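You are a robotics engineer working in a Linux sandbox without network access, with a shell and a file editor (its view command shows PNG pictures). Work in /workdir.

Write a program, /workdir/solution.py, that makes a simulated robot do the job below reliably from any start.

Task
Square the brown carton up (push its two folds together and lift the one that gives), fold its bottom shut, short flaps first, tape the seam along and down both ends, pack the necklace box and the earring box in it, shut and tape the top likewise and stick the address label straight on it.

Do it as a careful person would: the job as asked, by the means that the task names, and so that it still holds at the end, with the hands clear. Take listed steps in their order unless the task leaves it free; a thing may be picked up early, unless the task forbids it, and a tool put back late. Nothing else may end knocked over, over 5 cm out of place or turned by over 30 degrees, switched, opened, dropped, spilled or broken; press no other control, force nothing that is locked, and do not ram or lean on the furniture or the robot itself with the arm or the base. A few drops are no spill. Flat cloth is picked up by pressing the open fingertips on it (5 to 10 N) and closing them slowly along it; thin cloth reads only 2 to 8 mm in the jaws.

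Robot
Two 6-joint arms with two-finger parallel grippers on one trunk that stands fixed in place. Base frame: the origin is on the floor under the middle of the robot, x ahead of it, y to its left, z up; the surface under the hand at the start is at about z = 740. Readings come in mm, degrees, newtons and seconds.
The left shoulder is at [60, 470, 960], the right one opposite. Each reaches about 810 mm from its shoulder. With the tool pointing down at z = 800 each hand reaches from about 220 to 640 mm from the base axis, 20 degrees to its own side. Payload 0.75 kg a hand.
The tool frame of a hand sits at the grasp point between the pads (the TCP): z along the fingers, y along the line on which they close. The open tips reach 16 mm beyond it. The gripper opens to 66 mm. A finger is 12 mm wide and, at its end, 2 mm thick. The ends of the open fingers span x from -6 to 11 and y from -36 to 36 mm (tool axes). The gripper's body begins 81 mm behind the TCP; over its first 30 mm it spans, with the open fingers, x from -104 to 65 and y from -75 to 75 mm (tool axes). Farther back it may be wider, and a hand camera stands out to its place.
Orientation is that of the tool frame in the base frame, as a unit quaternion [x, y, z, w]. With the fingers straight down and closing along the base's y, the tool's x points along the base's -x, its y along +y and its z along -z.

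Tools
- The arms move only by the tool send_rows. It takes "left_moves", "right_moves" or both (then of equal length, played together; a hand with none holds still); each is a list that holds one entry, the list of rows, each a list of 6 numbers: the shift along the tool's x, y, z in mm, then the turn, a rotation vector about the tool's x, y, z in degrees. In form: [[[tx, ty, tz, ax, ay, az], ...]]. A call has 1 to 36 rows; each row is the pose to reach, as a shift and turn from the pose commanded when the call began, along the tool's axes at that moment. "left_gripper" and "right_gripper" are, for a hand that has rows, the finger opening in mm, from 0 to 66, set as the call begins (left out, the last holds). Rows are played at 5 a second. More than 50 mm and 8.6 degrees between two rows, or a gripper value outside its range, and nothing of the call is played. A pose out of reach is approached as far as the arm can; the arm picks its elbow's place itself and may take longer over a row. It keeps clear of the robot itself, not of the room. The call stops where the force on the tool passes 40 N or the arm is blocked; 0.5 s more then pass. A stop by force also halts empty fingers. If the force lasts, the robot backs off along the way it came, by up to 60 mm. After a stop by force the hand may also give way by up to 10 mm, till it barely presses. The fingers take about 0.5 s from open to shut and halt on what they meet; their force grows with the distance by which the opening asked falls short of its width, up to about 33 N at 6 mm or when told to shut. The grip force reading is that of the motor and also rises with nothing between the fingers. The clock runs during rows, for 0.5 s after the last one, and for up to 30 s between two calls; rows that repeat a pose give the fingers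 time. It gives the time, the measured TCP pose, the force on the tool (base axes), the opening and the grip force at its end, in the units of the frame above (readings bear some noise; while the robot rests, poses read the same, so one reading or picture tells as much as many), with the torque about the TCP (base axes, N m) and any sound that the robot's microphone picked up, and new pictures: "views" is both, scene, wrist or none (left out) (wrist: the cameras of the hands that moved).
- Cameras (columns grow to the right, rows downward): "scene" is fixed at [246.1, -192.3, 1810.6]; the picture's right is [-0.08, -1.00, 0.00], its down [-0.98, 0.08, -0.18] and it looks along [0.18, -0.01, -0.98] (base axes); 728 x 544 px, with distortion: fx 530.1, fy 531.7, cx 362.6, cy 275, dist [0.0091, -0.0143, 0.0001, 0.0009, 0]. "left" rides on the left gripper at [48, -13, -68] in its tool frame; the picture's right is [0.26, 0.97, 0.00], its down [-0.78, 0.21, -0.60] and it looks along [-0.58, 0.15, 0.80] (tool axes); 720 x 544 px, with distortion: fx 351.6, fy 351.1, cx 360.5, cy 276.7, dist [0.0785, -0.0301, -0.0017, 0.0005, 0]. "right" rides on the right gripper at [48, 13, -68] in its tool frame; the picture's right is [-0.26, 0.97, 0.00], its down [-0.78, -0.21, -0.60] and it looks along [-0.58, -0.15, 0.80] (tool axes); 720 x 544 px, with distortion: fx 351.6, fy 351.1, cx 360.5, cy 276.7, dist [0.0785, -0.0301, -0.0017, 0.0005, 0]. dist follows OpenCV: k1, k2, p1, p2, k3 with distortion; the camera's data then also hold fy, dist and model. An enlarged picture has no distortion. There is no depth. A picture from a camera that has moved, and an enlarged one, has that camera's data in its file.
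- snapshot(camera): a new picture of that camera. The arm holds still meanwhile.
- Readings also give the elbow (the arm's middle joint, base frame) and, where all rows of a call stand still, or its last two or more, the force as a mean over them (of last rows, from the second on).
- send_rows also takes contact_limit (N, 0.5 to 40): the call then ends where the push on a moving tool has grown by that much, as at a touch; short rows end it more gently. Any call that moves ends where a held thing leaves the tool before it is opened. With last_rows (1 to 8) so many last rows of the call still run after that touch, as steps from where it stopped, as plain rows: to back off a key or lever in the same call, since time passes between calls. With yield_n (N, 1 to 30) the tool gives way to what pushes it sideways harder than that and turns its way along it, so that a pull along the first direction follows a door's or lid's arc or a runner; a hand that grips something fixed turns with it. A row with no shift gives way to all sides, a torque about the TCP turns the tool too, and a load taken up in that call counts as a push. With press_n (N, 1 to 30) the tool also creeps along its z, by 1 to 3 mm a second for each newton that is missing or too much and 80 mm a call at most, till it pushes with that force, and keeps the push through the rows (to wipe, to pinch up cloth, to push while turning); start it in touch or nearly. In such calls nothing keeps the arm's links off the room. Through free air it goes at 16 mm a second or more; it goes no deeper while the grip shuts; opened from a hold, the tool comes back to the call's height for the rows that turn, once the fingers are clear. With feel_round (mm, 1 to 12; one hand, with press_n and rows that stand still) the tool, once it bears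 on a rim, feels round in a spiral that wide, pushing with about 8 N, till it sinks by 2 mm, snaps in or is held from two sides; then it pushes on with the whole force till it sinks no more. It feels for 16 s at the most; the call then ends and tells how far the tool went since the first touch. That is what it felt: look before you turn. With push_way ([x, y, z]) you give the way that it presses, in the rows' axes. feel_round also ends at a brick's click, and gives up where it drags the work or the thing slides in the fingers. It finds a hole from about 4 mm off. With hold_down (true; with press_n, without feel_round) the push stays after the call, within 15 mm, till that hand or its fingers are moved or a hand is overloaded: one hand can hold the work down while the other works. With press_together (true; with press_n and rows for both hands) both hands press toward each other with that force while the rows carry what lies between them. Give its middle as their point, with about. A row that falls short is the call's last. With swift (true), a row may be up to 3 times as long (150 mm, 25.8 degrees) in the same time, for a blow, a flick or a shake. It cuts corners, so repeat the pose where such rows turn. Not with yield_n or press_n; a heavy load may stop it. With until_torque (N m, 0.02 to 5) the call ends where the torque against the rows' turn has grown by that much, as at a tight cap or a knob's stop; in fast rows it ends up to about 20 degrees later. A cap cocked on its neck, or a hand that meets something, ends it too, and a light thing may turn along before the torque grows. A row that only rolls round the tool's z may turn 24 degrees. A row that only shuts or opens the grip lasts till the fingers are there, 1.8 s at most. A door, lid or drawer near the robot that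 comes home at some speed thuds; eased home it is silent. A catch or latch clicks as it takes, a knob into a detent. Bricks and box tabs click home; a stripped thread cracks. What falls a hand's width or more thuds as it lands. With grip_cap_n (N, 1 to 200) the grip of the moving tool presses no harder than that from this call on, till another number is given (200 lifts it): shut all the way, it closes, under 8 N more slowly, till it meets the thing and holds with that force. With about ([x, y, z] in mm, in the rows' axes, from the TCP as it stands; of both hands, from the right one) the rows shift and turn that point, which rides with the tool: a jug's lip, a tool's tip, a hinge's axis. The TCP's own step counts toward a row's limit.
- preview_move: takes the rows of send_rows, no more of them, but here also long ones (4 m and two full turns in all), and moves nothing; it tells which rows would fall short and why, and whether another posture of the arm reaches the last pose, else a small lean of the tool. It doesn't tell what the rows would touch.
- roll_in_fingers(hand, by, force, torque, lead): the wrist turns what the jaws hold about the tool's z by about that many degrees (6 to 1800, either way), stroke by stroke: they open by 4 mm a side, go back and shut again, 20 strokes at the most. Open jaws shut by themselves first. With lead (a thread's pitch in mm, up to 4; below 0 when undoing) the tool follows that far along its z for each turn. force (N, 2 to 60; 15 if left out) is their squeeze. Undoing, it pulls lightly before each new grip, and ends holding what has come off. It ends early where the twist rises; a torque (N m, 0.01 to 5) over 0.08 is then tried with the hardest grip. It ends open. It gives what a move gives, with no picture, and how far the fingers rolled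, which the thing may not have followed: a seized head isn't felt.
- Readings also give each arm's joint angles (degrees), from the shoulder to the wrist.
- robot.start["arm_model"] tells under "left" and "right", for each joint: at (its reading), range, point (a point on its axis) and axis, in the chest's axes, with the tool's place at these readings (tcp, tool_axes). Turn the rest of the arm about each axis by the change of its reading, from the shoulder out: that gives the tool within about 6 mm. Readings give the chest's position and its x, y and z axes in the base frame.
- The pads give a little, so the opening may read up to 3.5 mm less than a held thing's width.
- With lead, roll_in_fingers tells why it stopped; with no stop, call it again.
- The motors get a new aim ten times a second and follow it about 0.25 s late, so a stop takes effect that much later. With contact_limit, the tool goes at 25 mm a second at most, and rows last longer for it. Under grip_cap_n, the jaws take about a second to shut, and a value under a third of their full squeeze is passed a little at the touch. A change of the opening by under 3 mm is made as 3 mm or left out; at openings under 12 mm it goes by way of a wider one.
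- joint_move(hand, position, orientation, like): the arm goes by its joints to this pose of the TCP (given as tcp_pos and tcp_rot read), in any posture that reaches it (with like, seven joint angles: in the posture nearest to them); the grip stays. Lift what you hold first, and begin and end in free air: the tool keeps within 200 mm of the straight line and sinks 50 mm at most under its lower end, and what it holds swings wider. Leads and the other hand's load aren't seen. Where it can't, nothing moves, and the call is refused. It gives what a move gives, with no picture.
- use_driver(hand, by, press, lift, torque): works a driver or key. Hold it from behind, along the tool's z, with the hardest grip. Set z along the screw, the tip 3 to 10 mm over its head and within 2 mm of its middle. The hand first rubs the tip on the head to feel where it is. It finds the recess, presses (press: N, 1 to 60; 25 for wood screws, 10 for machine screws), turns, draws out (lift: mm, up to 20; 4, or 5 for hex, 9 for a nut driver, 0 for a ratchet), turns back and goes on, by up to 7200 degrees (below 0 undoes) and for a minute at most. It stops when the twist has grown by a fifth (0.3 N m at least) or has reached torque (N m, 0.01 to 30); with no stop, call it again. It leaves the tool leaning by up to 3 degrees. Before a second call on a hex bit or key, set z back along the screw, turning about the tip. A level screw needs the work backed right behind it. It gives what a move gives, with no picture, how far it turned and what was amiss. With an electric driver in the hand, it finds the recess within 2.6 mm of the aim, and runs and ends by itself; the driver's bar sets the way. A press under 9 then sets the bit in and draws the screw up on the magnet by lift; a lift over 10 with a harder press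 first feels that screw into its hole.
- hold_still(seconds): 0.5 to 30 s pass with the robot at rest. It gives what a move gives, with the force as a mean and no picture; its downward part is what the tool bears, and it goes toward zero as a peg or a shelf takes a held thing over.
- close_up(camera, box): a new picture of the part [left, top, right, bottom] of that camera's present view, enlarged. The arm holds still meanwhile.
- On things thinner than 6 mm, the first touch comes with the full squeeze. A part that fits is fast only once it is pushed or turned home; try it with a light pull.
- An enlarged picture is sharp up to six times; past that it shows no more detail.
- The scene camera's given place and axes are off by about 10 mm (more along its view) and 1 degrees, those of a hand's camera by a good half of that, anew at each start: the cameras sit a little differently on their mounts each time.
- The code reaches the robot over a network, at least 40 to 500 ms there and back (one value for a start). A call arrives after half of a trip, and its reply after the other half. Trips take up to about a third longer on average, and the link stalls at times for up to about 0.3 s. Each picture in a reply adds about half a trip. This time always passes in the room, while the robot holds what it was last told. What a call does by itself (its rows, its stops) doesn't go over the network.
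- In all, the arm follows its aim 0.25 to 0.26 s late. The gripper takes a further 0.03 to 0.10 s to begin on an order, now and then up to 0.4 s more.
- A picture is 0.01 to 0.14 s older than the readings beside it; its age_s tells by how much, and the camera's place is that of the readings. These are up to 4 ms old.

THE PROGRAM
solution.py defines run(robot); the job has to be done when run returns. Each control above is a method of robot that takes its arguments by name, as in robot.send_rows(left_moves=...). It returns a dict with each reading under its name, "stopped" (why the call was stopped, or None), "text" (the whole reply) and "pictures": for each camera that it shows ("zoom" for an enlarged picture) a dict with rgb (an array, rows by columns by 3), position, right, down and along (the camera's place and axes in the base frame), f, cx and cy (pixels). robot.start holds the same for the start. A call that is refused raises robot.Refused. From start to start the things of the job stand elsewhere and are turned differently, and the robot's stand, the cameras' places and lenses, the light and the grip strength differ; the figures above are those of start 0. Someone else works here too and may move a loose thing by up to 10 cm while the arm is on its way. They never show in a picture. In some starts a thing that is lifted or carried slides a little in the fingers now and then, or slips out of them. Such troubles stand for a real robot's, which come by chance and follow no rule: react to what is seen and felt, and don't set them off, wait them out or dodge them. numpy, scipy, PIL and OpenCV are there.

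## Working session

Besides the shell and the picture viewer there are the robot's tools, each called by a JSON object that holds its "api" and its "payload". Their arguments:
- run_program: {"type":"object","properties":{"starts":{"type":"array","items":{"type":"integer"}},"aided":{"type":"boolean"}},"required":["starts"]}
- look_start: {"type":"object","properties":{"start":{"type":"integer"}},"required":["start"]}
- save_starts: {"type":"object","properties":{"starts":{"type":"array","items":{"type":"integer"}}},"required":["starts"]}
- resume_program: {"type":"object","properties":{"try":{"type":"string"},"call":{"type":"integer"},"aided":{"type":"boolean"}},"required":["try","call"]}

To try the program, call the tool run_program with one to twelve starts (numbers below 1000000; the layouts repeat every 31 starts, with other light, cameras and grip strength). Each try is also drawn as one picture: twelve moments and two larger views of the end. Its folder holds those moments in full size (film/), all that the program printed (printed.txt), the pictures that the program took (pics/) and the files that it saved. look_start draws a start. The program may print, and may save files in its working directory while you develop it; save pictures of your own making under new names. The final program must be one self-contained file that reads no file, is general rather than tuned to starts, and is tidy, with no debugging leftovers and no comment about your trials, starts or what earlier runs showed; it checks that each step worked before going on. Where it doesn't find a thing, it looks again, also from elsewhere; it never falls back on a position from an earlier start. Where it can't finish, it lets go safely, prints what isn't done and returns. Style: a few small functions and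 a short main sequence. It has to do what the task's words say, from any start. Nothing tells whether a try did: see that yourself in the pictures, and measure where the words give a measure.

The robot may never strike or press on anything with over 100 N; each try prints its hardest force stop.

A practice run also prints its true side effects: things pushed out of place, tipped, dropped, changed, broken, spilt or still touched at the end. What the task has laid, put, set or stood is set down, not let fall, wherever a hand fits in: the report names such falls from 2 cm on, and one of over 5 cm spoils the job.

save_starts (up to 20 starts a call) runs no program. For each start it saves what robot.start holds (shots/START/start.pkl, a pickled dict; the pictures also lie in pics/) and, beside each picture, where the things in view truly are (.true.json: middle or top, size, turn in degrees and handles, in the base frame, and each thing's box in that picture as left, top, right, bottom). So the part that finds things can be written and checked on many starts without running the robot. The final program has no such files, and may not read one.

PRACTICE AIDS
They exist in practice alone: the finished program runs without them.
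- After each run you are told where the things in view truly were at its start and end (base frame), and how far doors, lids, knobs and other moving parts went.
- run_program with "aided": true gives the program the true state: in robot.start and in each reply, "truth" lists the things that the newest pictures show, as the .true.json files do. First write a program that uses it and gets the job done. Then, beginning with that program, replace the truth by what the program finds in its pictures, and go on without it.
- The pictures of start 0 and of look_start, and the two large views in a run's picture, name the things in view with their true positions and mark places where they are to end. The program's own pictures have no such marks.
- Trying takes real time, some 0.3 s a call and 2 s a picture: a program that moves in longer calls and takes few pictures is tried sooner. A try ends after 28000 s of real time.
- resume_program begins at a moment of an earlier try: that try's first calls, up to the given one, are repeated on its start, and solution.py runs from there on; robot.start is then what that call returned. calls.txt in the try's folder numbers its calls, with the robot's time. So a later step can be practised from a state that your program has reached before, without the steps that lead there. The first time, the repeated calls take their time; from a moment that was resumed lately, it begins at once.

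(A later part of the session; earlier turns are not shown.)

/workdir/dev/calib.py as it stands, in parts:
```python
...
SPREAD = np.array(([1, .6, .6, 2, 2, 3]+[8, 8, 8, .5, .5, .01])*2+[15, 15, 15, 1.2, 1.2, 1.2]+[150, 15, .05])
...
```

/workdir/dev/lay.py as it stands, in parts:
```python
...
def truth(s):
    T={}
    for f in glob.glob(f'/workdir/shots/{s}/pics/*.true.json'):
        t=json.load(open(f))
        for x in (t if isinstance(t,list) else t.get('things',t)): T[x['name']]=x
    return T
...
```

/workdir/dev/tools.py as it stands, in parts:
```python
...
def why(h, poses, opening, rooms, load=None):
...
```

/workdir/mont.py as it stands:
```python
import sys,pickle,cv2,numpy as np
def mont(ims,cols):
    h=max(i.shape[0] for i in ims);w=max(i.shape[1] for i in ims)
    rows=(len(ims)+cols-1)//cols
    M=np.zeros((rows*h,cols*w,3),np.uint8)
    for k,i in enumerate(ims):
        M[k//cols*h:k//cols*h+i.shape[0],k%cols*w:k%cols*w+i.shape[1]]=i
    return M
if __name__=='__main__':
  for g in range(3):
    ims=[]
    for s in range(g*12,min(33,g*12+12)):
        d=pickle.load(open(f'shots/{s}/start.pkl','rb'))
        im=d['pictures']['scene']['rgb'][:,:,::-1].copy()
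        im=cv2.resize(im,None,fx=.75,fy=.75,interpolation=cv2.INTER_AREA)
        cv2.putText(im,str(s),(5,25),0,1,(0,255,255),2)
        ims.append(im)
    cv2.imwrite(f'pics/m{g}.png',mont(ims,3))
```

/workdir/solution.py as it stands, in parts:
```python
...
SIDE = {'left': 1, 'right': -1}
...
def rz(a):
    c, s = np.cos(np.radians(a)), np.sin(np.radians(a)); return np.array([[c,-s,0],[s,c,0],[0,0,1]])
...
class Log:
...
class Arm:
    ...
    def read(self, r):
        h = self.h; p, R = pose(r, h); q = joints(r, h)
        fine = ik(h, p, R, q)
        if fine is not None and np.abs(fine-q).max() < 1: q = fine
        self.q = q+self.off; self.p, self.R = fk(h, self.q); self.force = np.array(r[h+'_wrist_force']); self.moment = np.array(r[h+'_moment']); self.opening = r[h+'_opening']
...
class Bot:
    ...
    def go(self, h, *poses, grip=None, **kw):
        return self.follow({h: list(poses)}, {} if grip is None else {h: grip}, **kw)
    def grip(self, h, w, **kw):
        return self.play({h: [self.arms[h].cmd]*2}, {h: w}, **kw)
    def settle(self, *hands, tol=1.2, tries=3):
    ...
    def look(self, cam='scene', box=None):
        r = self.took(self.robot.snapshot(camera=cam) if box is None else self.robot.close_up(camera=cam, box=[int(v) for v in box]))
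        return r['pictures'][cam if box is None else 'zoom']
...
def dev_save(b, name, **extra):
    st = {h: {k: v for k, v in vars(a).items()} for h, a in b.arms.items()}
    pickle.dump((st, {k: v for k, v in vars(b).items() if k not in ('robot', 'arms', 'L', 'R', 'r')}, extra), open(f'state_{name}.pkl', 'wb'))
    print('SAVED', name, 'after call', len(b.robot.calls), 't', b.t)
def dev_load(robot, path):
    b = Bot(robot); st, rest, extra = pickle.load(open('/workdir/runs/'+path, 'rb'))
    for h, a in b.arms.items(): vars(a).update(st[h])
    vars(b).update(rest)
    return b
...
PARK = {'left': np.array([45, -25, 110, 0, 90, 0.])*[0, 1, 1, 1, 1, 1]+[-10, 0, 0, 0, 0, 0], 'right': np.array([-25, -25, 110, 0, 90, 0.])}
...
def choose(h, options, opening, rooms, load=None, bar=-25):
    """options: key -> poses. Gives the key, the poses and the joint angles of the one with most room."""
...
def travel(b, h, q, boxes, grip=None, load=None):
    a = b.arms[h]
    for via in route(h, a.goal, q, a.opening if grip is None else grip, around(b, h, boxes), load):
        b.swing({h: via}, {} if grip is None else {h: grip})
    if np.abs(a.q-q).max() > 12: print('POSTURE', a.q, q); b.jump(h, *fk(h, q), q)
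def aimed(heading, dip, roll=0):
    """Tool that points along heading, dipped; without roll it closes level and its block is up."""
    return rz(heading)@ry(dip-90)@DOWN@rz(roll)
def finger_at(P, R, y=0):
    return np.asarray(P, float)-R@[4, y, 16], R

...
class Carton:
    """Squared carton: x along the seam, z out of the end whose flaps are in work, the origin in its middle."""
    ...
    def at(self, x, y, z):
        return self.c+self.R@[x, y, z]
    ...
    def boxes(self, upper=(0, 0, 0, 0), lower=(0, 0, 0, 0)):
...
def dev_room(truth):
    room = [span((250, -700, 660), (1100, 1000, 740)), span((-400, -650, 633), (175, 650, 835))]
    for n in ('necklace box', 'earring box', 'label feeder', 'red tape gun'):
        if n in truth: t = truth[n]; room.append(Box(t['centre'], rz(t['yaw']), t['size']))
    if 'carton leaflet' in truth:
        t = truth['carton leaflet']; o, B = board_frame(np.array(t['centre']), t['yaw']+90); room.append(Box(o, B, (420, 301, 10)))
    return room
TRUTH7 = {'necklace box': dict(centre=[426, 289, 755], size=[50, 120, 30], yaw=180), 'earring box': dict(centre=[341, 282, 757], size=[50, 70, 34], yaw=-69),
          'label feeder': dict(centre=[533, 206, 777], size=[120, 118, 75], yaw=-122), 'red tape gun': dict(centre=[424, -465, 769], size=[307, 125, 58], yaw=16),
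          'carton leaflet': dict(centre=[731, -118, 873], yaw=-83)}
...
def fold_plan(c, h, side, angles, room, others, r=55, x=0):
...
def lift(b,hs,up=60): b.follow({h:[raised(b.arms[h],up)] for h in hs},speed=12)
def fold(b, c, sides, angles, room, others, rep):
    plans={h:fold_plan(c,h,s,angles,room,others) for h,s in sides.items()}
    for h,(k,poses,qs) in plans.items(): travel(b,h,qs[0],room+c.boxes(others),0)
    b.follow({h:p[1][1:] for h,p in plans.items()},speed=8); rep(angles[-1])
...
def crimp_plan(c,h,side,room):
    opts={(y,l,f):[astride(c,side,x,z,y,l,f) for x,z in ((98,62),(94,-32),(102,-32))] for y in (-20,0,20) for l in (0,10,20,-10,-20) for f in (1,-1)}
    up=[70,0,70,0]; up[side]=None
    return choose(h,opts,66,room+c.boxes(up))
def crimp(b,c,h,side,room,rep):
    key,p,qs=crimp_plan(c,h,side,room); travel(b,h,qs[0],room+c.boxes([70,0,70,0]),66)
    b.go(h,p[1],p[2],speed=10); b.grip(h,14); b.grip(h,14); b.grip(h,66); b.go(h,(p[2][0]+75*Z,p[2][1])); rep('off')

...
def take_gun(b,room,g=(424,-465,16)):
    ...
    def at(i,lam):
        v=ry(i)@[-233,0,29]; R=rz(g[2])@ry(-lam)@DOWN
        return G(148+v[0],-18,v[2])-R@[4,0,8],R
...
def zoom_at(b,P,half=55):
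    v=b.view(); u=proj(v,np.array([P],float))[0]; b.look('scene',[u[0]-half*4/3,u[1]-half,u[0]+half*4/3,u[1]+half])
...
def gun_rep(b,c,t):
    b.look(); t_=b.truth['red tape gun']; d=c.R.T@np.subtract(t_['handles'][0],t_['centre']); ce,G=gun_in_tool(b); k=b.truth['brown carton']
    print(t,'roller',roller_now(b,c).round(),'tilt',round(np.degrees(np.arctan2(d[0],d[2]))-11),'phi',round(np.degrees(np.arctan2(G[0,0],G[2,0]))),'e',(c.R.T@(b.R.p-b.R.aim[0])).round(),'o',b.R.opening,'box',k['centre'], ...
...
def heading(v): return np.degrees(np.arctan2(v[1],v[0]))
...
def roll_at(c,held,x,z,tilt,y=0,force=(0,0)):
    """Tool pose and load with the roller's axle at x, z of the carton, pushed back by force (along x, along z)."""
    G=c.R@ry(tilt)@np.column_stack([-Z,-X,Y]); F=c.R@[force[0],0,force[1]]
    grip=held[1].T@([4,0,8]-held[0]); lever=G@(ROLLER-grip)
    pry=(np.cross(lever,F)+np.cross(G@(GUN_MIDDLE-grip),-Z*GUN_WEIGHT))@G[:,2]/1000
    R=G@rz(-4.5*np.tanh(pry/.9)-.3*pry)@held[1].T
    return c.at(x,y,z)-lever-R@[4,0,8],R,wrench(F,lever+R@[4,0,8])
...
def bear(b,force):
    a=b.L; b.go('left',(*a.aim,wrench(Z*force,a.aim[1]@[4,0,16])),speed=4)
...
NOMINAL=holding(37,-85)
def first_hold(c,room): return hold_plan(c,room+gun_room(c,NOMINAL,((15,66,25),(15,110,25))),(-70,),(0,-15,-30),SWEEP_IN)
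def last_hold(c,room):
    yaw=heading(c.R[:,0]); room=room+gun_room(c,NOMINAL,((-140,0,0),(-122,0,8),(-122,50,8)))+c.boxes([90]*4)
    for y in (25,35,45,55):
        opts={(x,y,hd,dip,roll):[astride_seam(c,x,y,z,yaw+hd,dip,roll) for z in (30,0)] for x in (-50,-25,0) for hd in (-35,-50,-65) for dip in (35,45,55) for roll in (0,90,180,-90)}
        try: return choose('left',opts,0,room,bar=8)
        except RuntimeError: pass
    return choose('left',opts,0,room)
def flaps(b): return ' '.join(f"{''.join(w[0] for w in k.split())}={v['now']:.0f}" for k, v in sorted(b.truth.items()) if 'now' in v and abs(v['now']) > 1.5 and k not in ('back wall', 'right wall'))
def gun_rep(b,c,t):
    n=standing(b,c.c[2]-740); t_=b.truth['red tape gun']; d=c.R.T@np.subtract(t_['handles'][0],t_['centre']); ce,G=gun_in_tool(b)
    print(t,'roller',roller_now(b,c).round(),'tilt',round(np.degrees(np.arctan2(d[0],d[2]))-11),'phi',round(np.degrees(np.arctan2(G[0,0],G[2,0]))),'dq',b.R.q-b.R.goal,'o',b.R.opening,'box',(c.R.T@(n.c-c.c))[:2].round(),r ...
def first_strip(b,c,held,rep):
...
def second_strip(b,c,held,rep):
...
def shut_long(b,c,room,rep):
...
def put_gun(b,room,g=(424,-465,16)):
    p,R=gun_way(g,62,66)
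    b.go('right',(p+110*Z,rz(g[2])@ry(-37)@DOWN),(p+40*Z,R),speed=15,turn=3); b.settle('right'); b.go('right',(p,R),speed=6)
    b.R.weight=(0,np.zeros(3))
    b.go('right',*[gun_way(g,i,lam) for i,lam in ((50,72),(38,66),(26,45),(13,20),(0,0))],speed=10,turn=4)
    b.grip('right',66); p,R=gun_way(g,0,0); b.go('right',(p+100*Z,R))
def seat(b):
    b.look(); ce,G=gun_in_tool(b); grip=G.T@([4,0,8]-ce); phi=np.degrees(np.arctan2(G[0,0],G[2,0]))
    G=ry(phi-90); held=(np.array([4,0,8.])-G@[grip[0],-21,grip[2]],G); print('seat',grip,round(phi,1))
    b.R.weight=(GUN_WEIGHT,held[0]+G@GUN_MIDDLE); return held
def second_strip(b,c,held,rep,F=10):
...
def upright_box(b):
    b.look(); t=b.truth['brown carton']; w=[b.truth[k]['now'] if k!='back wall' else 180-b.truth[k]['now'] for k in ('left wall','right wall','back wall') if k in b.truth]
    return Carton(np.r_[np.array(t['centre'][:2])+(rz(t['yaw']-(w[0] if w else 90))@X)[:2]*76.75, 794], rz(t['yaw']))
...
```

{"api": "resume_program", "payload": {"try": "079_start7", "call": 300, "aided": true}}

```text
start 7: the program ran to its end; ended at 790 s after 62 calls; force stops 0; side effects: none; picture: runs/080_start7/film.png
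truly, at the start (base frame, mm): brown carton middle [415.0, -60.0, 742.0], turned -89.0 degrees; necklace box middle [366.0, 119.0, 755.0], turned -120.0 degrees; brown carton inside top [371.0, -61.0, 818.0], turned -89.0 degrees; earring box middle [341.0, 282.0, 757.0], turned -69.0 degrees; address label middle [501.0, 226.0, 815.0], turned -122.0 degrees; label feeder middle [533.0, 206.0, 777.0], turned -122.0 degrees; brown carton left bottom flap middle [330.0, -32.0, 748.0], turned to 0.0 degrees (shut 90.0, open 0.0); brown carton front bottom flap middle [327.0, -62.0, 742.0], turned to 0.0 degrees (shut 90.0, open 0.0); brown carton left wall middle [415.0, -30.0, 748.0], turned to 2.0 degrees (shut 90.0, open 0.0); brown carton back bottom flap middle [330.0, -212.0, 751.0], turned to 0.0 degrees (shut 90.0, open 0.0); brown carton back wall middle [419.0, -210.0, 751.0], turned to 178.0 degrees (shut 90.0, open 0.0); brown carton left top flap middle [500.0, -28.0, 748.0], turned to 0.0 degrees (shut 90.0, open 0.0); brown carton front top flap middle [504.0, -58.0, 742.0], turned to 0.0 degrees (shut 90.0, open 0.0); brown carton back top flap middle [508.0, -208.0, 751.0], turned to 0.0 degrees (shut 90.0, open 0.0); duster middle [336.0, 502.0, 760.0], its own corners [[322.0, 521.0, 741.0], [285.0, 430.0, 746.0], [390.0, 440.0, 741.0], [392.0, 612.0, 741.0]], 18% lying open
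truly, at the end (base frame, mm): brown carton middle [480.0, 6.0, 792.0], turned -50.0 degrees; necklace box middle [450.0, -25.0, 762.0], turned -142.0 degrees; brown carton inside top [421.0, -43.0, 748.0], turned -50.0 degrees; earring box middle [398.0, -64.0, 764.0], turned 38.0 degrees; address label middle [501.0, 226.0, 815.0], turned -122.0 degrees; label feeder middle [533.0, 206.0, 777.0], turned -122.0 degrees; brown carton left wall middle [354.0, 36.0, 792.0], turned to 87.5 degrees (shut 90.0, open 0.0); brown carton left top flap middle [355.0, 36.0, 877.0], turned to 1.1 degrees (shut 90.0, open 0.0); brown carton front top flap middle [488.0, 13.0, 880.0], turned to -15.4 degrees (shut 90.0, open 0.0); brown carton left bottom flap middle [380.0, 8.0, 746.0], turned to 89.9 degrees (shut 90.0, open 0.0); brown carton front bottom flap middle [451.0, -18.0, 742.0], turned to 90.2 degrees (shut 90.0, open 0.0); brown carton back wall middle [366.0, -97.0, 792.0], turned to 92.5 degrees (shut 90.0, open 0.0); brown carton right bottom flap middle [466.0, -99.0, 746.0], turned to 89.9 degrees (shut 90.0, open 0.0); duster middle [336.0, 502.0, 760.0], its own corners [[322.0, 521.0, 741.0], [285.0, 430.0, 746.0], [390.0, 440.0, 741.0], [392.0, 612.0, 741.0]], 18% lying open; brown carton back top flap middle [358.0, -104.0, 880.0], turned to -16.1 degrees (shut 90.0, open 0.0); brown carton right top flap middle [492.0, -127.0, 877.0], turned to -0.0 degrees (shut 90.0, open 0.0)
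truly, parts that move: brown carton left bottom flap turns from 90 (shut) to 0 (open) degrees: 0 at the start, 0 to 90 on the way, 89.9 at the end; brown carton front bottom flap turns from 90 (shut) to 0 (open) degrees: 0 at the start, 0 to 90.2 on the way, 90.2 at the end; brown carton left wall turns from 90 (shut) to 0 (open) degrees: 2 at the start, 2 to 87.5 on the way, 87.5 at the end; brown carton back bottom flap turns from 90 (shut) to 0 (open) degrees: 0 at the start, 0 to 90.3 on the way, 90.3 at the end; brown carton back wall turns from 90 (shut) to 0 (open) degrees: 178 at the start, 92.5 to 178 on the way, 92.5 at the end; brown carton left top flap turns from 90 (shut) to 0 (open) degrees: 0 at the start, 0 to 1.1 on the way, 1.1 at the end; brown carton front top flap turns from 90 (shut) to 0 (open) degrees: 0 at the start, -36.5 to 1.1 on the way, -15.4 at the end; brown carton back top flap turns from 90 (shut) to 0 (open) degrees: 0 at the start, -37.4 to 1 on the way, -16.1 at the end
   choose left 90 score 16 [ 18.  19. 111.  21.  47. -86.] [ 18.  29. 112.  26.  37. -92.]
grip [0. 0.] -50 ftf=-15 lw=88 Le [2. 1. 1.] 47.6 [(array([-252.,  220.,  -39.]), 0)]
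up [0. 0.] -50 ftf=-15 lw=88 Le [ 0.  0. -2.] 47.6 [(array([-254.,  219.,   28.]), 0)]
   choose left 0 score -6 [ 58.  38.  58. -21.  58.  11.] [ 58.  60.  48. -21.  59.  15.]
mouth [0. 0.] -50 btf=-16 ftf=-15 lw=88 Le [-0.  0. -1.] 47.6 [(array([-0., 32., 92.]), 16)]
down [0. 0.] -50 btf=-16 ftf=-15 lw=88 Le [ 2. -3.  3.] 47.6 [(array([  4.,  30., -24.]), 15)]
loose [0. 0.] -50 btf=-16 ftf=-15 lw=88 Le [ 2. -3.  3.] 59.8 [(array([  3.,  32., -32.]), 0)]
out [0. 0.] -50 btf=-16 ftf=-15 lw=88 Le [1. 3. 4.] 59.8 [(array([  3.,  32., -32.]), 0)]
   choose left -90 score 29 [  26.   17.  113.   13.   61. -140.] [  26.   27.  115.   15.   50. -144.]
grip [0. 0.] -50 ftf=-15 lw=88 Le [-1. -2. -2.] 46.0 [(array([  3.,  32., -32.]), 0), (array([-304.,  150.,  -37.]), 0)]
up [0. 0.] -50 ftf=-15 lw=88 Le [-1. -2. -1.] 46.0 [(array([  3.,  32., -32.]), 0), (array([-304.,  150.,   33.]), 1)]
   choose left 0 score -4 [54. 36. 59. 15. 54.  2.] [53. 58. 51. 18. 55. -3.]
mouth [0. 0.] -50 btf=-16 ftf=-15 lw=88 Le [-0. -0. -0.] 46.0 [(array([  3.,  32., -32.]), 0), (array([ -2., -28.,  98.]), 16)]
down [0. 0.] -50 btf=-16 ftf=-15 lw=88 Le [ 0. -2.  2.] 46.0 [(array([  3.,  32., -32.]), 0), (array([ -1., -29., -20.]), 16)]
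loose [1. 2.] -50 btf=-16 ftf=-15 lw=88 Le [-0. -4.  2.] 59.3 [(array([  3.,  32., -32.]), 0), (array([ -2., -32., -30.]), 0)]
out [1. 2.] -50 btf=-16 ftf=-15 lw=88 Le [ 0.  3. -2.] 59.8 [(array([  1.,  34., -32.]), 0), (array([ -2., -31., -30.]), 0)]
SAVED packed after call 52 t 770.0
   choose left 0 score 30 [ 28.  24. 135.  -4. -46. -18.] [ 28.  24. 135.  -4. -46. -18.]
   choose left 210 score 17 [  58.   43.   98.  -74.   75. -142.] [  58.   43.   98.  -74.   75. -142.]
  EXTRA None close_up {'6.05 times; it has an f, cx and cy of its own': ''}
```

```bash
cd /workdir
ls runs/080*/pics | tail -9; ./show 080 -4,-3,-1 2 1
```

```text
408_scene.png
412_left.json
412_left.png
416_left.json
416_left.png
417_scene.json
417_scene.png
418_zoom.json
418_zoom.png
3 pictures
```

View /workdir/pics/a.png

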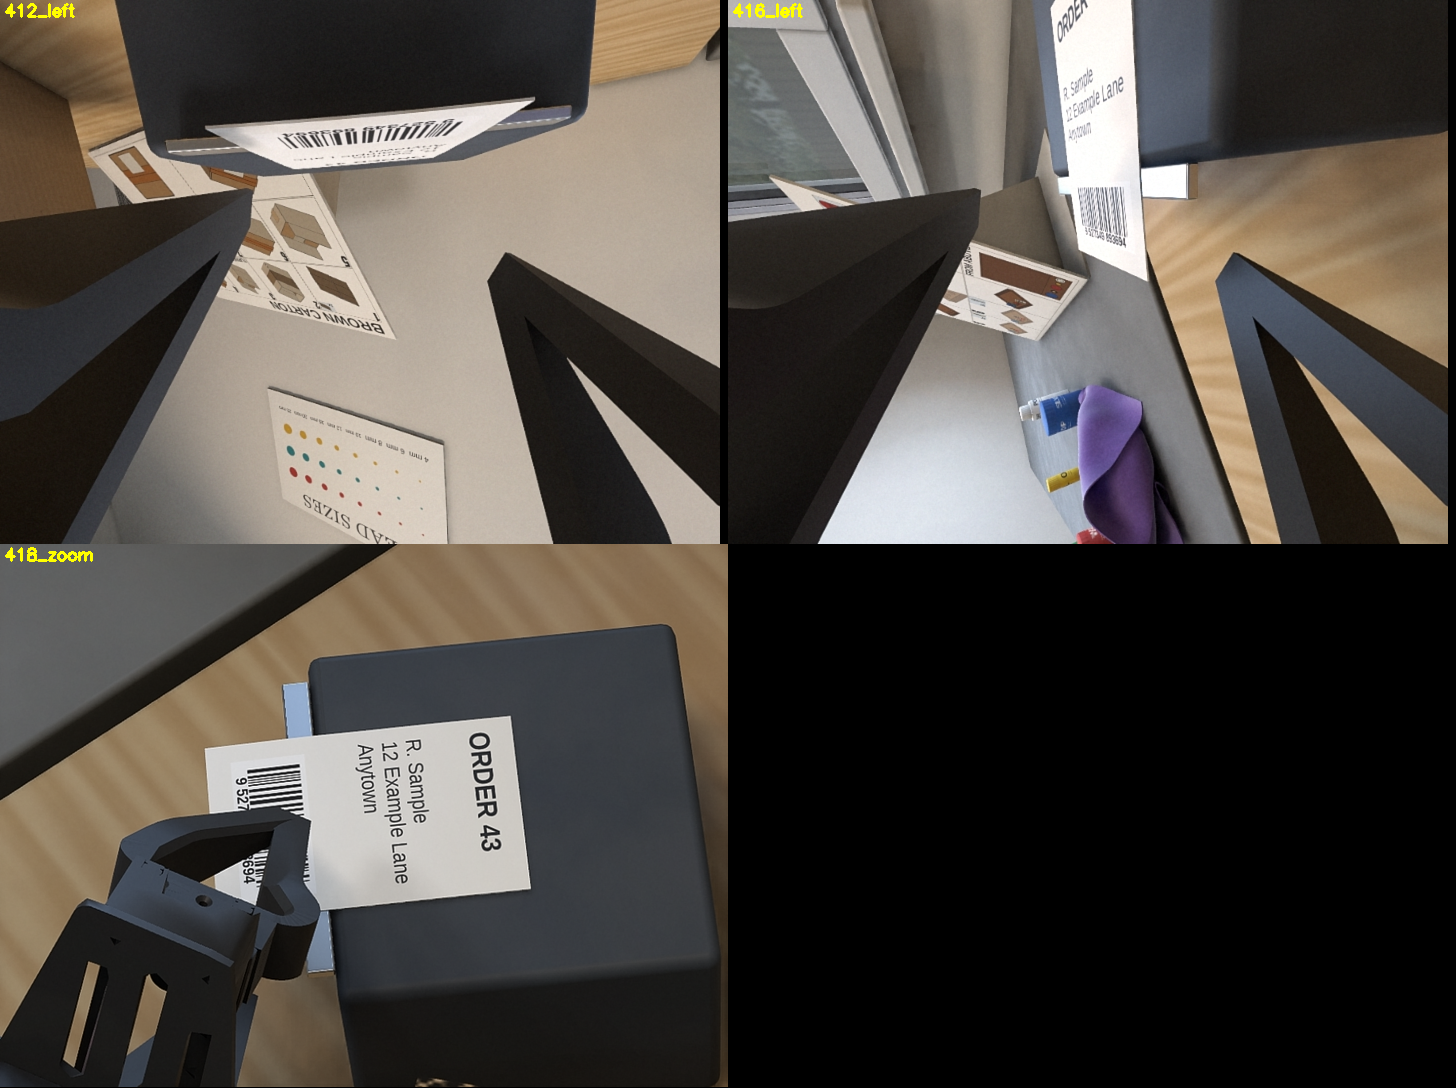

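```bash
cd /workdir && ls runs/00[1-9]*/pics/*zoom*.png runs/010*/pics/*zoom*.png 2>/dev/null | head -20; python3 - <<'E'
import json
for s in range(31):
    th={}
    for c in ['scene','left','right']:
        for t in json.load(open(f'/workdir/shots/{s}/pics/000_{c}.true.json'))['things']: th.setdefault(t['name'],t)
    g=lambda n:(f"{th[n]['centre'][0]:4.0f},{th[n]['centre'][1]:4.0f},{th[n]['yaw']:4.0f}" if n in th else ' '*14)
    print(f'{s:2d}',' | '.join(g(n) for n in ('brown carton','necklace box','earring box','address label','red tape gun','carton leaflet')))
E
```

```text
runs/003_start0/pics/001_zoom.png
runs/003_start0/pics/002_zoom.png
runs/003_start0/pics/003_zoom.png
runs/003_start0/pics/004_zoom.png
runs/003_start0/pics/005_zoom.png
runs/003_start0/pics/006_zoom.png
runs/003_start0/pics/007_zoom.png
runs/006_start0/pics/004_zoom.png
runs/006_start0/pics/005_zoom.png
runs/006_start0/pics/006_zoom.png
runs/007_start0/pics/004_zoom.png
runs/007_start0/pics/005_zoom.png
runs/007_start0/pics/006_zoom.png
runs/007_start31/pics/004_zoom.png
runs/007_start31/pics/005_zoom.png
runs/007_start31/pics/006_zoom.png
runs/008_start0/pics/005_zoom.png
runs/008_start0/pics/007_zoom.png
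runs/008_start0/pics/014_zoom.png
runs/008_start0/pics/017_zoom.png
 0  374,-156, -81 |  393,  24, 120 |  369, 173, 145 |  564,  72, -60 |                |               
 1  491, -74, -79 |  311, 116, -21 |  447, 111,   6 |  578, 132, -65 |  435,-432,  17 |               
 2  422,-101, -68 |  459, 116, -53 |  323, 170, 135 |  605, 146, -63 |                |               
 3  462,-119, -68 |  415,  78,-114 |  337, 200,-150 |  602,  91, -80 |                |               
 4  374,-121, -64 |  346,  95,-117 |  353, 212,  83 |  524, 168, -75 |                |  764,-111, -86
 5  398,-178,  -6 |  366,  75, -66 |  459, 254, 141 |  482, 121, -94 |                |               
 6  396, -50, -96 |  390, 144,-115 |  321, 291, 157 |  574, 155, -82 |                |               
 7  415, -60, -89 |  366, 119,-120 |  341, 282, -69 |  501, 226,-122 |                |               
 8  429,-135, -93 |  293,  44, 175 |  383,  49,-175 |  477, 121,-114 |  486,-464,   2 |  792,-149, -86
 9  569,-182,-143 |  382, 223, 133 |  421,  62, -75 |  602,  90, -97 |                |               
10  427, -13, -81 |  441, 190, -86 |  377, 291,  92 |  616, 221,-117 |                |               
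11  473, -54, -85 |  465, 184,  28 |  421, 330, 130 |  647, 123, -95 |                |               
12  502,-131,-117 |  397, 148, 124 |  541, 213, -92 |  605,  92, -95 |                |               
13  427,-158, -87 |  468,  36, 142 |  361, 168,  55 |  573, 146, -88 |                |               
14  458, -38,-120 |  335, 193,  54 |  455, 223,-102 |  552, 175, -69 |                |               
15  401, -67, -97 |  377, 185,-130 |  332, 294, 110 |  520, 235, -89 |                |               
16  406, -79, -67 |  359, 101,  90 |  500, 202,-149 |  607, 109, -55 |                |               
17  387,-117, -78 |  365,  91, -97 |  361, 182, 154 |  528, 178, -67 |  483,-457,   9 |               
18  428,-113, -77 |  367, 114, -56 |  441, 235,  74 |  552, 115, -76 |                |               
19  422,-102, -84 |  368, 105, -17 |  487, 103, -18 |  574, 158, -79 |  484,-421,  -1 |               
20  513,-197,-113 |  476,  27,  25 |  358, 181,-101 |  612, 126, -77 |                |               
21  447,-250, -85 |  397, -26,  73 |  521, 131, 166 |  522, -11,-103 |                |               
22  441, -93,-120 |  350, 136,-107 |  451, 307,  72 |  568, 312,-124 |                |               
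23  507,-187, -67 |  412,   1, -97 |  360, 125, 144 |  542,  64, -92 |  569,-560,   5 |               
24  406, -10, -68 |  398, 215,  90 |  417, 301,-179 |  543, 224, -76 |                |               
25  367, -68, -68 |  388, 177, -49 |  313, 322,  32 |  551, 129,-102 |                |               
26  424, -93, -71 |  471, 117,  -5 |  377, 137, -53 |  573, 122, -76 |                |               
27  416, -67, -83 |  344, 121, 130 |  309, 247, 113 |  514, 252,-120 |                |  697, -99, -81
28  405, -78, -81 |  316, 142, 155 |  445, 137, -52 |  586, 148, -69 |  457,-449,   7 |               
29  471, -64, -99 |  466, 141,-157 |  449, 306, -95 |  591, 161, -63 |                |               
30  423,-121, -80 |  436, 101,  70 |  419, 248,  75 |  538, 160, -90 |                |               
```

```bash
cd /workdir && ./show 003 0:7 4 0.5
```

```text
7 pictures
```

View /workdir/pics/a.png

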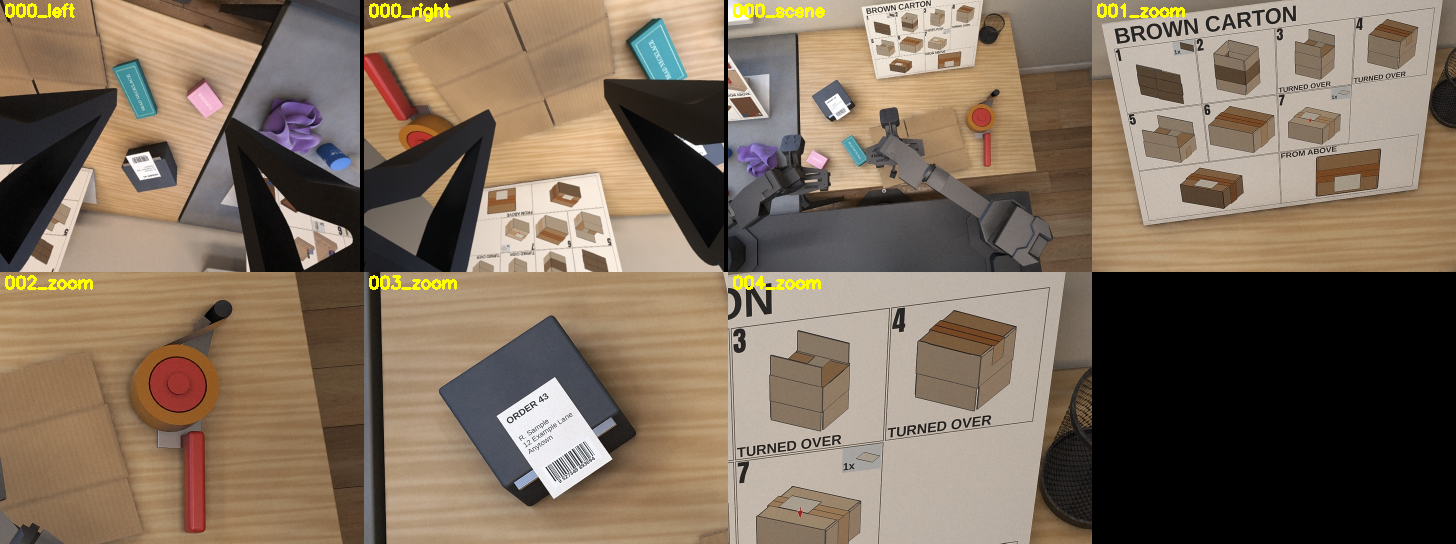

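```bash
cd /workdir && python3 - <<'E'
import cv2,glob
from mont import mont
fs=['runs/003_start0/pics/005_zoom.png','runs/003_start0/pics/006_zoom.png','runs/003_start0/pics/007_zoom.png','runs/003_start0/pics/004_zoom.png']
cv2.imwrite('pics/a.png',mont([cv2.imread(f) for f in fs],2))
E
```

```text
(no output)
```

View /workdir/pics/a.png

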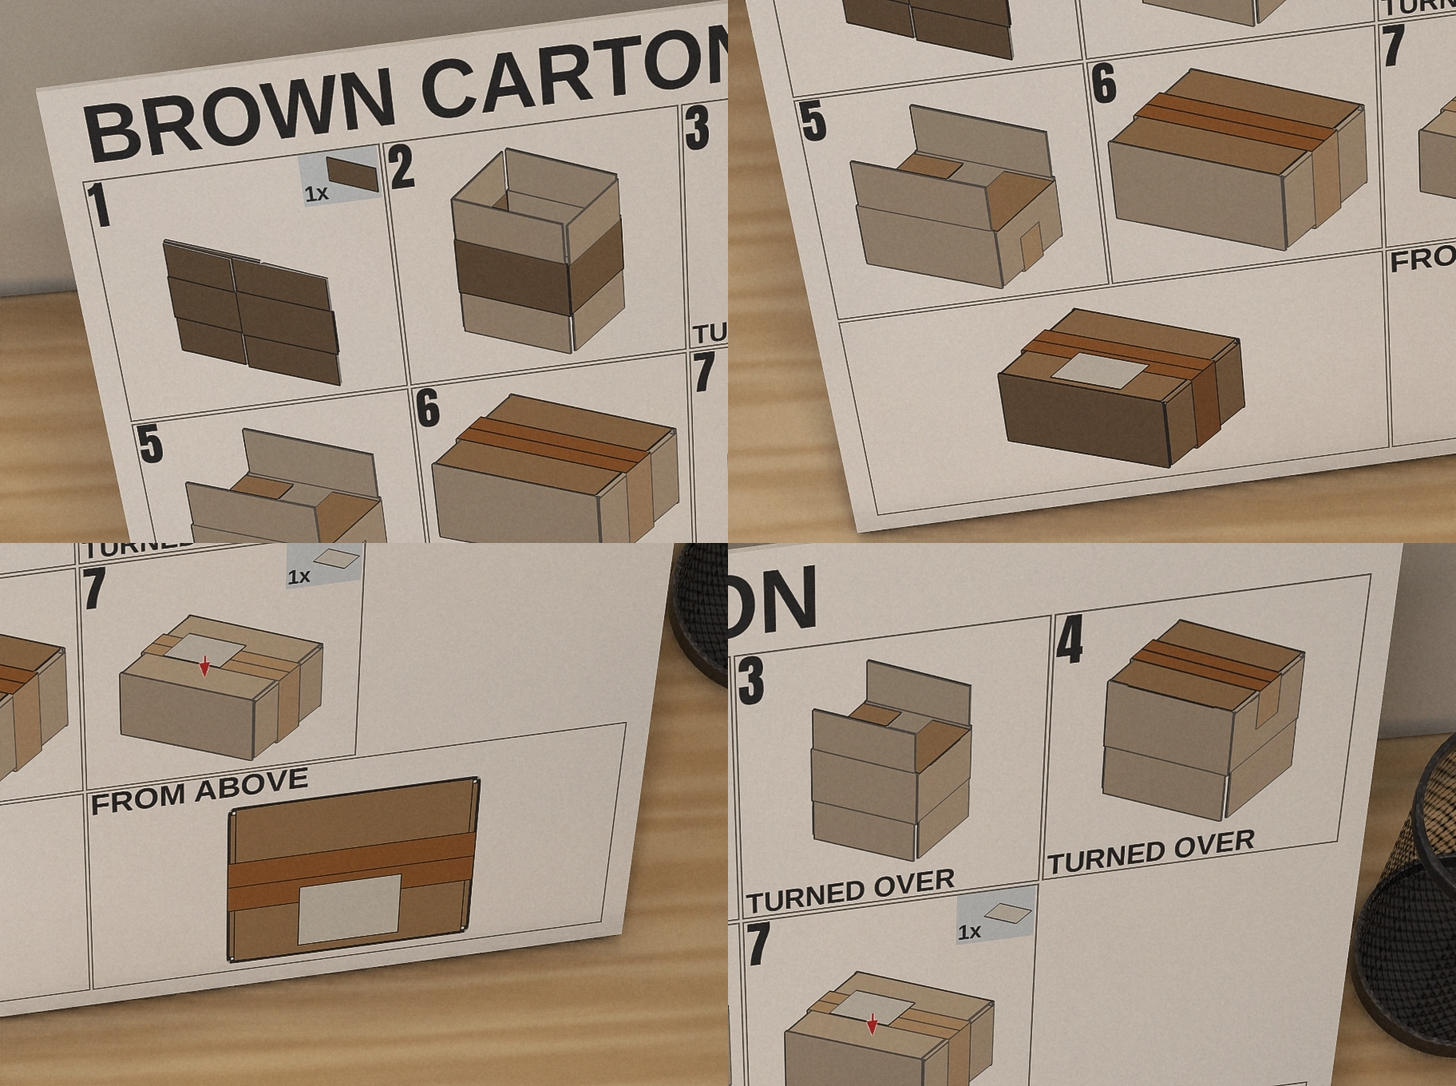

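```bash
cd /workdir && cat > dev/k7.py <<'E'
standing=lambda b,high=0:upright_box(b)
LONG_ANGLES=[-15,0,15,30,45,60,75,92]
def label_hand(p,yaw,off,dip,roll,gap=0):
    """left tool at the free end of a label lying level at p, yaw = heading of its long axis"""
    R=aimed(yaw+off,dip,roll); P=p+rz(yaw)@[-35,-off*.3,0]
    return finger_at(P-R[:,2]*gap,R)
def label_rep(b,t):
    b.look(); k=b.truth.get('address label'); a=b.L
    print(t,k and (k['centre'],k['yaw'],k['tilt'],k['foot_top_z']),'in tool',k and (a.R.T@(k['centre']-a.p)).round(),a.opening,'e',(a.p-a.aim[0]).round())
def label(b,c,p,yaw,room):
    to=c.at(0,38,54); cy=heading(c.R[:,0]); opts={}
    for off in (-45,-30):
        for roll in (90,-90):
            opts[off,roll]=[label_hand(p,yaw,off,15,roll,g) for g in (40,0)]+[(lambda w:(w[0]+Z*60,w[1]))(label_hand(p,yaw,off,15,roll,10))]
    (off,roll),w,q=choose('left',opts,30,room+c.boxes([90]*4)); travel(b,'left',q[0],room+c.boxes([90]*4),30); b.settle('left')
    b.go('left',w[1],speed=6); b.settle('left',tol=.8); label_rep(b,'at'); b.look('left'); b.grip('left',0); label_rep(b,'grip')
    b.go('left',(w[1][0]+Z*15,w[1][1]),speed=4); label_rep(b,'peel'); b.go('left',w[2],speed=8); label_rep(b,'up'); b.look('left'); zoom_at(b,w[2][0],50)
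    dev_save(b,'label',key=(off,roll))
    way=[label_hand(to+Z*dz,cy,off,24,roll) for dz in (70,35,15,4)]
    k,w,q=choose('left',{0:way},0,room+c.boxes([90]*4)); travel(b,'left',q[0],room+c.boxes([90]*4)); print('to',to,cy)
    for x in w[1:]: b.go('left',x,speed=5); b.settle('left'); label_rep(b,'down')
    b.look('left'); zoom_at(b,to,50); dev_save(b,'laid',key=(off,roll))
E
cat > dev/e48.py <<'E'
def run(robot):
    robot=Log(robot); b=dev_load(robot,'080_start7/state_packed.pkl'); room=dev_room({k:v for k,v in TRUTH7.items() if 'box' not in k})
    def rep(t): c=standing(b); print(t,c.c[:2].round(),round(heading(c.R[:,0])),' '.join(f for f in flaps(b).split() if 'bf' not in f))
    c=standing(b); fold(b,c,{'left':2,'right':0},[0,15,30,45,60,75,90,105,122],room,[0,-15,0,-15],rep); lift(b,SIDE,80)
    travel(b,'left',PARK['left'],room+c.boxes([55,0,55,0]))
    for side in (0,2): crimp(b,standing(b),'right',side,room,rep)
    dev_save(b,'crimped'); shut_long(b,standing(b),room,rep); c=standing(b); g=(435,-461,17)
    take_gun(b,room+c.boxes([90]*4),g); held=seat(b); dev_save(b,'gun')
    first_strip(b,c,held,lambda t:t in ('end','low') and gun_rep(b,c,t)); lift(b,['left'],80)
    c=standing(b); held=seat(b)
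    k,p,q=last_hold(c,room); travel(b,'left',q[0],room+c.boxes([90]*4),0); b.go('left',p[1],speed=6)
    s=second_strip(b,c,held,lambda t:t in ('wall','mid') and gun_rep(b,c,t),9.5); next(s); bear(b,22); next(s)
    b.go('left',p[0],(p[0][0]+c.R@[-30,110,40],p[0][1]),speed=12); list(s); zoom_at(b,c.at(0,0,50),80); dev_save(b,'strips')
    put_gun(b,room,g); c=standing(b); dev_save(b,'taped')
    label(b,c,np.array([501,226,815.]),-32,room)
E
./mk k1 k2 k3 k4 k6 k7 e48; cat > /tmp/t.py <<'E'
exec(open('/workdir/solution.py').read()); exec(open('/workdir/dev/tools.py').read())
c=Carton((422,-45,794),rz(-50)); room=dev_room({k:v for k,v in TRUTH7.items() if 'box' not in k})
p=np.array([501,226,815.]);yaw=-32
for off in (-45,-30):
  for roll in (90,-90):
    print(off,roll); why('left',[label_hand(p,yaw,off,15,roll,g) for g in (40,0)],30,room+c.boxes([90]*4))
    why('left',[label_hand(c.at(0,38,54)+Z*dz,-50,off,24,roll) for dz in (70,4)],0,room+c.boxes([90]*4))
for h,s in (('left',2),('right',0)): fold_plan(c,h,s,[0,15,30,45,60,75,90,105,122],room,[0,-15,0,-15])
for s in (0,2): crimp_plan(c,'right',s,room)
first_hold(c,room); last_hold(c,room)
for st in ((130,110,0,-230),(15,66,25),(102,66,28),(126,46,50),(120,2,50),(145,40,36,-130),(-150,5,0),(-135,85,8)):
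    why('right',[roll_at(c,NOMINAL,*st)[:2]],22,room)
E
python3 /tmp/t.py
```

```text
-45 90
   [462. 308. 829.] [ -4.  39. 116. -88. -73. -65.] gap 38.0 box 0 of 17
   [471. 270. 819.] [  2.  42. 114. -83. -70. -65.] gap 28.0 box 0 of 17
   [436.  30. 925.] [ 33.  35.  89.  83.  54. 155.] gap 67.0 box 9 of 17
   [436.  30. 859.] [ 33.  43.  90.  89.  54. 144.] gap 7.0 box 9 of 17
-45 -90
   [470. 310. 829.] [ -4.  40. 115. -89. -73. 117.] gap 38.0 box 0 of 17
   [479. 272. 819.] [  2.  42. 112. -83. -70. 116.] gap 28.0 box 0 of 17
   [444.  29. 925.] [ 33.  36.  87.  82.  55. -24.] gap 68.0 box 8 of 17
   [444.  29. 859.] [ 33.  44.  87.  88.  54. -34.] gap 9.0 box 9 of 17
-30 90
   [447. 298. 829.] [  0.  35. 130. -66. -69. -76.] gap 38.0 box 0 of 17
   [465. 264. 819.] [  6.  38. 125. -60. -66. -75.] gap 28.0 box 0 of 17
   [429.  26. 925.] [ 38.  29. 101. -79. -38. -33.] gap 61.0 box 9 of 17
   [429.  26. 859.] [ 38.  37. 101. -69. -41. -47.] gap 7.0 box 9 of 17
-30 -90
   [454. 302. 829.] [ -0.  35. 129. -67. -68. 105.] gap 38.0 box 0 of 17
   [472. 268. 819.] [  6.  39. 124. -62. -66. 106.] gap 28.0 box 0 of 17
   [437.  27. 925.] [ 37.  29.  99. -81. -39. 148.] gap 61.0 box 9 of 17
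   [437.  27. 859.] [ 37.  38. 100. -71. -41. 134.] gap 7.0 box 9 of 17
   choose left [-20  55  90] score 7 [  52.   13.  110.   25.   25. -127.] [  54.   39.   79.    8.   44. -111.]
   choose right [  0  55 180] score 9 [23. 53. 41. 34. 96. 74.] [36. 49. 59. 21. 74. 80.]
   choose right [20 10 -1] score 13 [39. 40. 57.  0. 73. -1.] [39. 46. 65.  0. 59. -1.]
   choose right [-20  10   1] score 10 [60. 51. 37. -3. 83. 20.] [60. 54. 48. -4. 68. 21.]
   choose left [-70 -30  38   0] score 12 [ 44.  21. 102.  69.  30. -90.] [  46.   29.  105.   92.   26. -115.]
   choose left [  0  25 -50  55 -90] score 16 [43. 48. 55. 33. 61. 21.] [43. 50. 57. 35. 58. 18.]
   [ 309. -270. 1139.] [ 38. -30. 110.   2.  62.  -2.] gap 180.0 box 1 of 5
   [ 477. -113. 1086.] [ 31.  15.  77.  32.  56. -10.] gap 175.0 box 1 of 5
   [ 540. -188. 1082.] [ 18.  21.  69.  40.  66. -21.] gap 170.0 box 1 of 5
   [ 605. -266. 1014.] [  3.  40.  58.  61.  80. -29.] gap 144.0 box 4 of 5
   [ 601. -261.  970.] [  4.  41.  64.  63.  76. -35.] gap 122.0 box 4 of 5
   [ 488. -328. 1042.] [ -1.   9.  95.  53.  73. -44.] gap 178.0 box 1 of 5
   [ 305.   92. 1034.] [ 72.  32.  57. -21.  61.  38.] gap 158.0 box 1 of 5
   [ 336.   55. 1116.] [65. 25. 52. -9. 66. 29.] gap 165.0 box 1 of 5
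```

{"api": "resume_program", "payload": {"try": "080_start7", "call": 352, "aided": true}}

```text
start 7: the program crashed; ended at 912 s after 62 calls; force stops 1, the hardest at 40 N; side effects: carton back is still touched; carton left top is still touched; carton back top is still touched; tape gun is still touched; carton front top is still touched; picture: runs/081_start7/film.png
truly, at the start (base frame, mm): brown carton middle [415.0, -60.0, 742.0], turned -89.0 degrees; necklace box middle [366.0, 119.0, 755.0], turned -120.0 degrees; brown carton inside top [371.0, -61.0, 818.0], turned -89.0 degrees; earring box middle [341.0, 282.0, 757.0], turned -69.0 degrees; address label middle [501.0, 226.0, 815.0], turned -122.0 degrees; label feeder middle [533.0, 206.0, 777.0], turned -122.0 degrees; brown carton left bottom flap middle [330.0, -32.0, 748.0], turned to 0.0 degrees (shut 90.0, open 0.0); brown carton front bottom flap middle [327.0, -62.0, 742.0], turned to 0.0 degrees (shut 90.0, open 0.0); brown carton left wall middle [415.0, -30.0, 748.0], turned to 2.0 degrees (shut 90.0, open 0.0); brown carton back bottom flap middle [330.0, -212.0, 751.0], turned to 0.0 degrees (shut 90.0, open 0.0); brown carton back wall middle [419.0, -210.0, 751.0], turned to 178.0 degrees (shut 90.0, open 0.0); brown carton left top flap middle [500.0, -28.0, 748.0], turned to 0.0 degrees (shut 90.0, open 0.0); brown carton front top flap middle [504.0, -58.0, 742.0], turned to 0.0 degrees (shut 90.0, open 0.0); brown carton back top flap middle [508.0, -208.0, 751.0], turned to 0.0 degrees (shut 90.0, open 0.0); duster middle [336.0, 502.0, 760.0], its own corners [[322.0, 521.0, 741.0], [285.0, 430.0, 746.0], [390.0, 440.0, 741.0], [392.0, 612.0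, 741.0]], 18% lying open
truly, at the end (base frame, mm): brown carton middle [564.0, 63.0, 792.0], turned -52.0 degrees; necklace box middle [538.0, 38.0, 762.0], turned -145.0 degrees; brown carton inside top [503.0, 16.0, 748.0], turned -52.0 degrees; earring box middle [474.0, -7.0, 763.0], turned 37.0 degrees; address label middle [501.0, 226.0, 815.0], turned -122.0 degrees; brown carton left top flap middle [464.0, 68.0, 832.0], turned to 100.0 degrees (shut 90.0, open 0.0); brown carton left wall middle [439.0, 97.0, 792.0], turned to 87.5 degrees (shut 90.0, open 0.0); brown carton back top flap middle [443.0, -40.0, 881.0], turned to -7.2 degrees (shut 90.0, open 0.0); brown carton back wall middle [447.0, -37.0, 792.0], turned to 92.5 degrees (shut 90.0, open 0.0); brown carton front top flap middle [534.0, 39.0, 845.0], turned to 87.6 degrees (shut 90.0, open 0.0); red tape gun middle [550.0, -132.0, 998.0], turned -172.0 degrees; brown carton left bottom flap middle [464.0, 68.0, 745.0], turned to 89.7 degrees (shut 90.0, open 0.0); brown carton right top flap middle [547.0, -42.0, 840.0], turned to 89.4 degrees (shut 90.0, open 0.0); brown carton front bottom flap middle [534.0, 39.0, 742.0], turned to 90.0 degrees (shut 90.0, open 0.0); brown carton right bottom flap middle [547.0, -42.0, 745.0], turned to 89.7 degrees (shut 90.0, open 0.0); brown carton right wall middle [571.0, -71.0, 792.0], turned to 87.5 degrees (shut 90.0, open 0.0)
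truly, parts that move: brown carton left bottom flap turns from 90 (shut) to 0 (open) degrees: 0 at the start, 0 to 90 on the way, 89.7 at the end; brown carton front bottom flap turns from 90 (shut) to 0 (open) degrees: 0 at the start, 0 to 90.2 on the way, 90 at the end; brown carton left wall turns from 90 (shut) to 0 (open) degrees: 2 at the start, 2 to 87.5 on the way, 87.5 at the end; brown carton back bottom flap turns from 90 (shut) to 0 (open) degrees: 0 at the start, 0 to 90.3 on the way, 90 at the end; brown carton back wall turns from 90 (shut) to 0 (open) degrees: 178 at the start, 92.5 to 178 on the way, 92.5 at the end; brown carton left top flap turns from 90 (shut) to 0 (open) degrees: 0 at the start, 0 to 158.2 on the way, 100 at the end; brown carton front top flap turns from 90 (shut) to 0 (open) degrees: 0 at the start, -15.4 to 87.6 on the way, 87.6 at the end; brown carton back top flap turns from 90 (shut) to 0 (open) degrees: 0 at the start, -16.1 to 0 on the way, -7.2 at the end
434. -57.] -50 btf=-16 ftf=-15 ltf=57 rtf=80
   choose right [-20  10   1] score 11 [58. 49. 40. -3. 82. 18.] [58. 53. 50. -3. 67. 19.]
STOP 825.6 stopped in row 2 (right hand): the held thing left the tool; the comma []
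STOP jump stopped (right hand): the held thing left the tool; the commanded pose is now the measured one
off [430. -55.] -51 btf=-16 ftf=-15 ltf=89 rtf=80
SAVED crimped after call 28 t 829.7
   choose left [-70 -30  38   0] score 12 [ 43.  23.  98.  67.  32. -89.] [  46.   31.  101.   87.   27. -111.]
   choose left [ 40  35 180] score 9 [29. 54. 52. 58. 67. 87.] [41. 50. 61. 49. 54. 95.]
   choose right [-20  35  90] score 9 [ 66.   9. 132.  83. -37.  40.] [ 57.  26. 107. 107. -27.  10.]
STOP 849.1 stopped in row 17 (right hand): the force on the tool passed its limit []
folded [473. -25.] -55 btf=-3 ftf=25 ltf=89 lw=87 rtf=80
   choose left [-70 -30  38   0] score 13 [ 35.  27.  91.  63.  43. -92.] [  37.   34.   95.   76.   37. -108.]
on [491. -14.] -54 btf=-12 ftf=62 ltf=96 lw=87 rtf=87
bear [503.   2.] -52 btf=-16 ftf=73 ltf=99 lw=87 rtf=88
alone [503.   2.] -52 btf=-16 ftf=74 ltf=99 lw=87 rtf=88
seat [-80.9 -22.9  -5.9] 36.7
SAVED gun after call 55 t 893.1
end roller [ 143. -128.   77.] tilt 24 phi 69 dq [-0.1  0.8  0.2 -1.3  1.3 -1.3] o 21.9 box [-1.  3.] -52 M -0.3 Le [-3. -5. -8.]
Traceback (most recent call last):
  File "solution.py", line 848, in run
    first_strip(b,c,held,lambda t:t in ('end','low') and gun_rep(b,c,t)); lift(b,['left'],80)
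    ~~~~~~~~~~~^^^^^^^^^^^^^^^^^^^^^^^^^^^^^^^^^^^^^^^^^^^^^^^^^^^^^^^^^
  File "solution.py", line 683, in first_strip
    b.go('right',G(104,68,30),G(122,66,42),G(126,46,50),speed=6,turn=3); rep('round')
    ~~~~^^^^^^^^^^^^^^^^^^^^^^^^^^^^^^^^^^^^^^^^^^^^^^^^^^^^^^^^^^^^^^^
  File "solution.py", line 209, in go
    return self.follow({h: list(poses)}, {} if grip is None else {h: grip}, **kw)
           ~~~~~~~~~~~^^^^^^^^^^^^^^^^^^^^^^^^^^^^^^^^^^^^^^^^^^^^^^^^^^^^^^^^^^^
  File "solution.py", line 191, in follow
    if q is None or (q < LO).any() or (q > HI).any(): raise RuntimeError(f'{h} cannot reach {p} {q}')
                                                      ^^^^^^^^^^^^^^^^^^^^^^^^^^^^^^^^^^^^^^^^^^^^^^^
RuntimeError: right cannot reach [ 642.3 -186.1 1057.1] None
```

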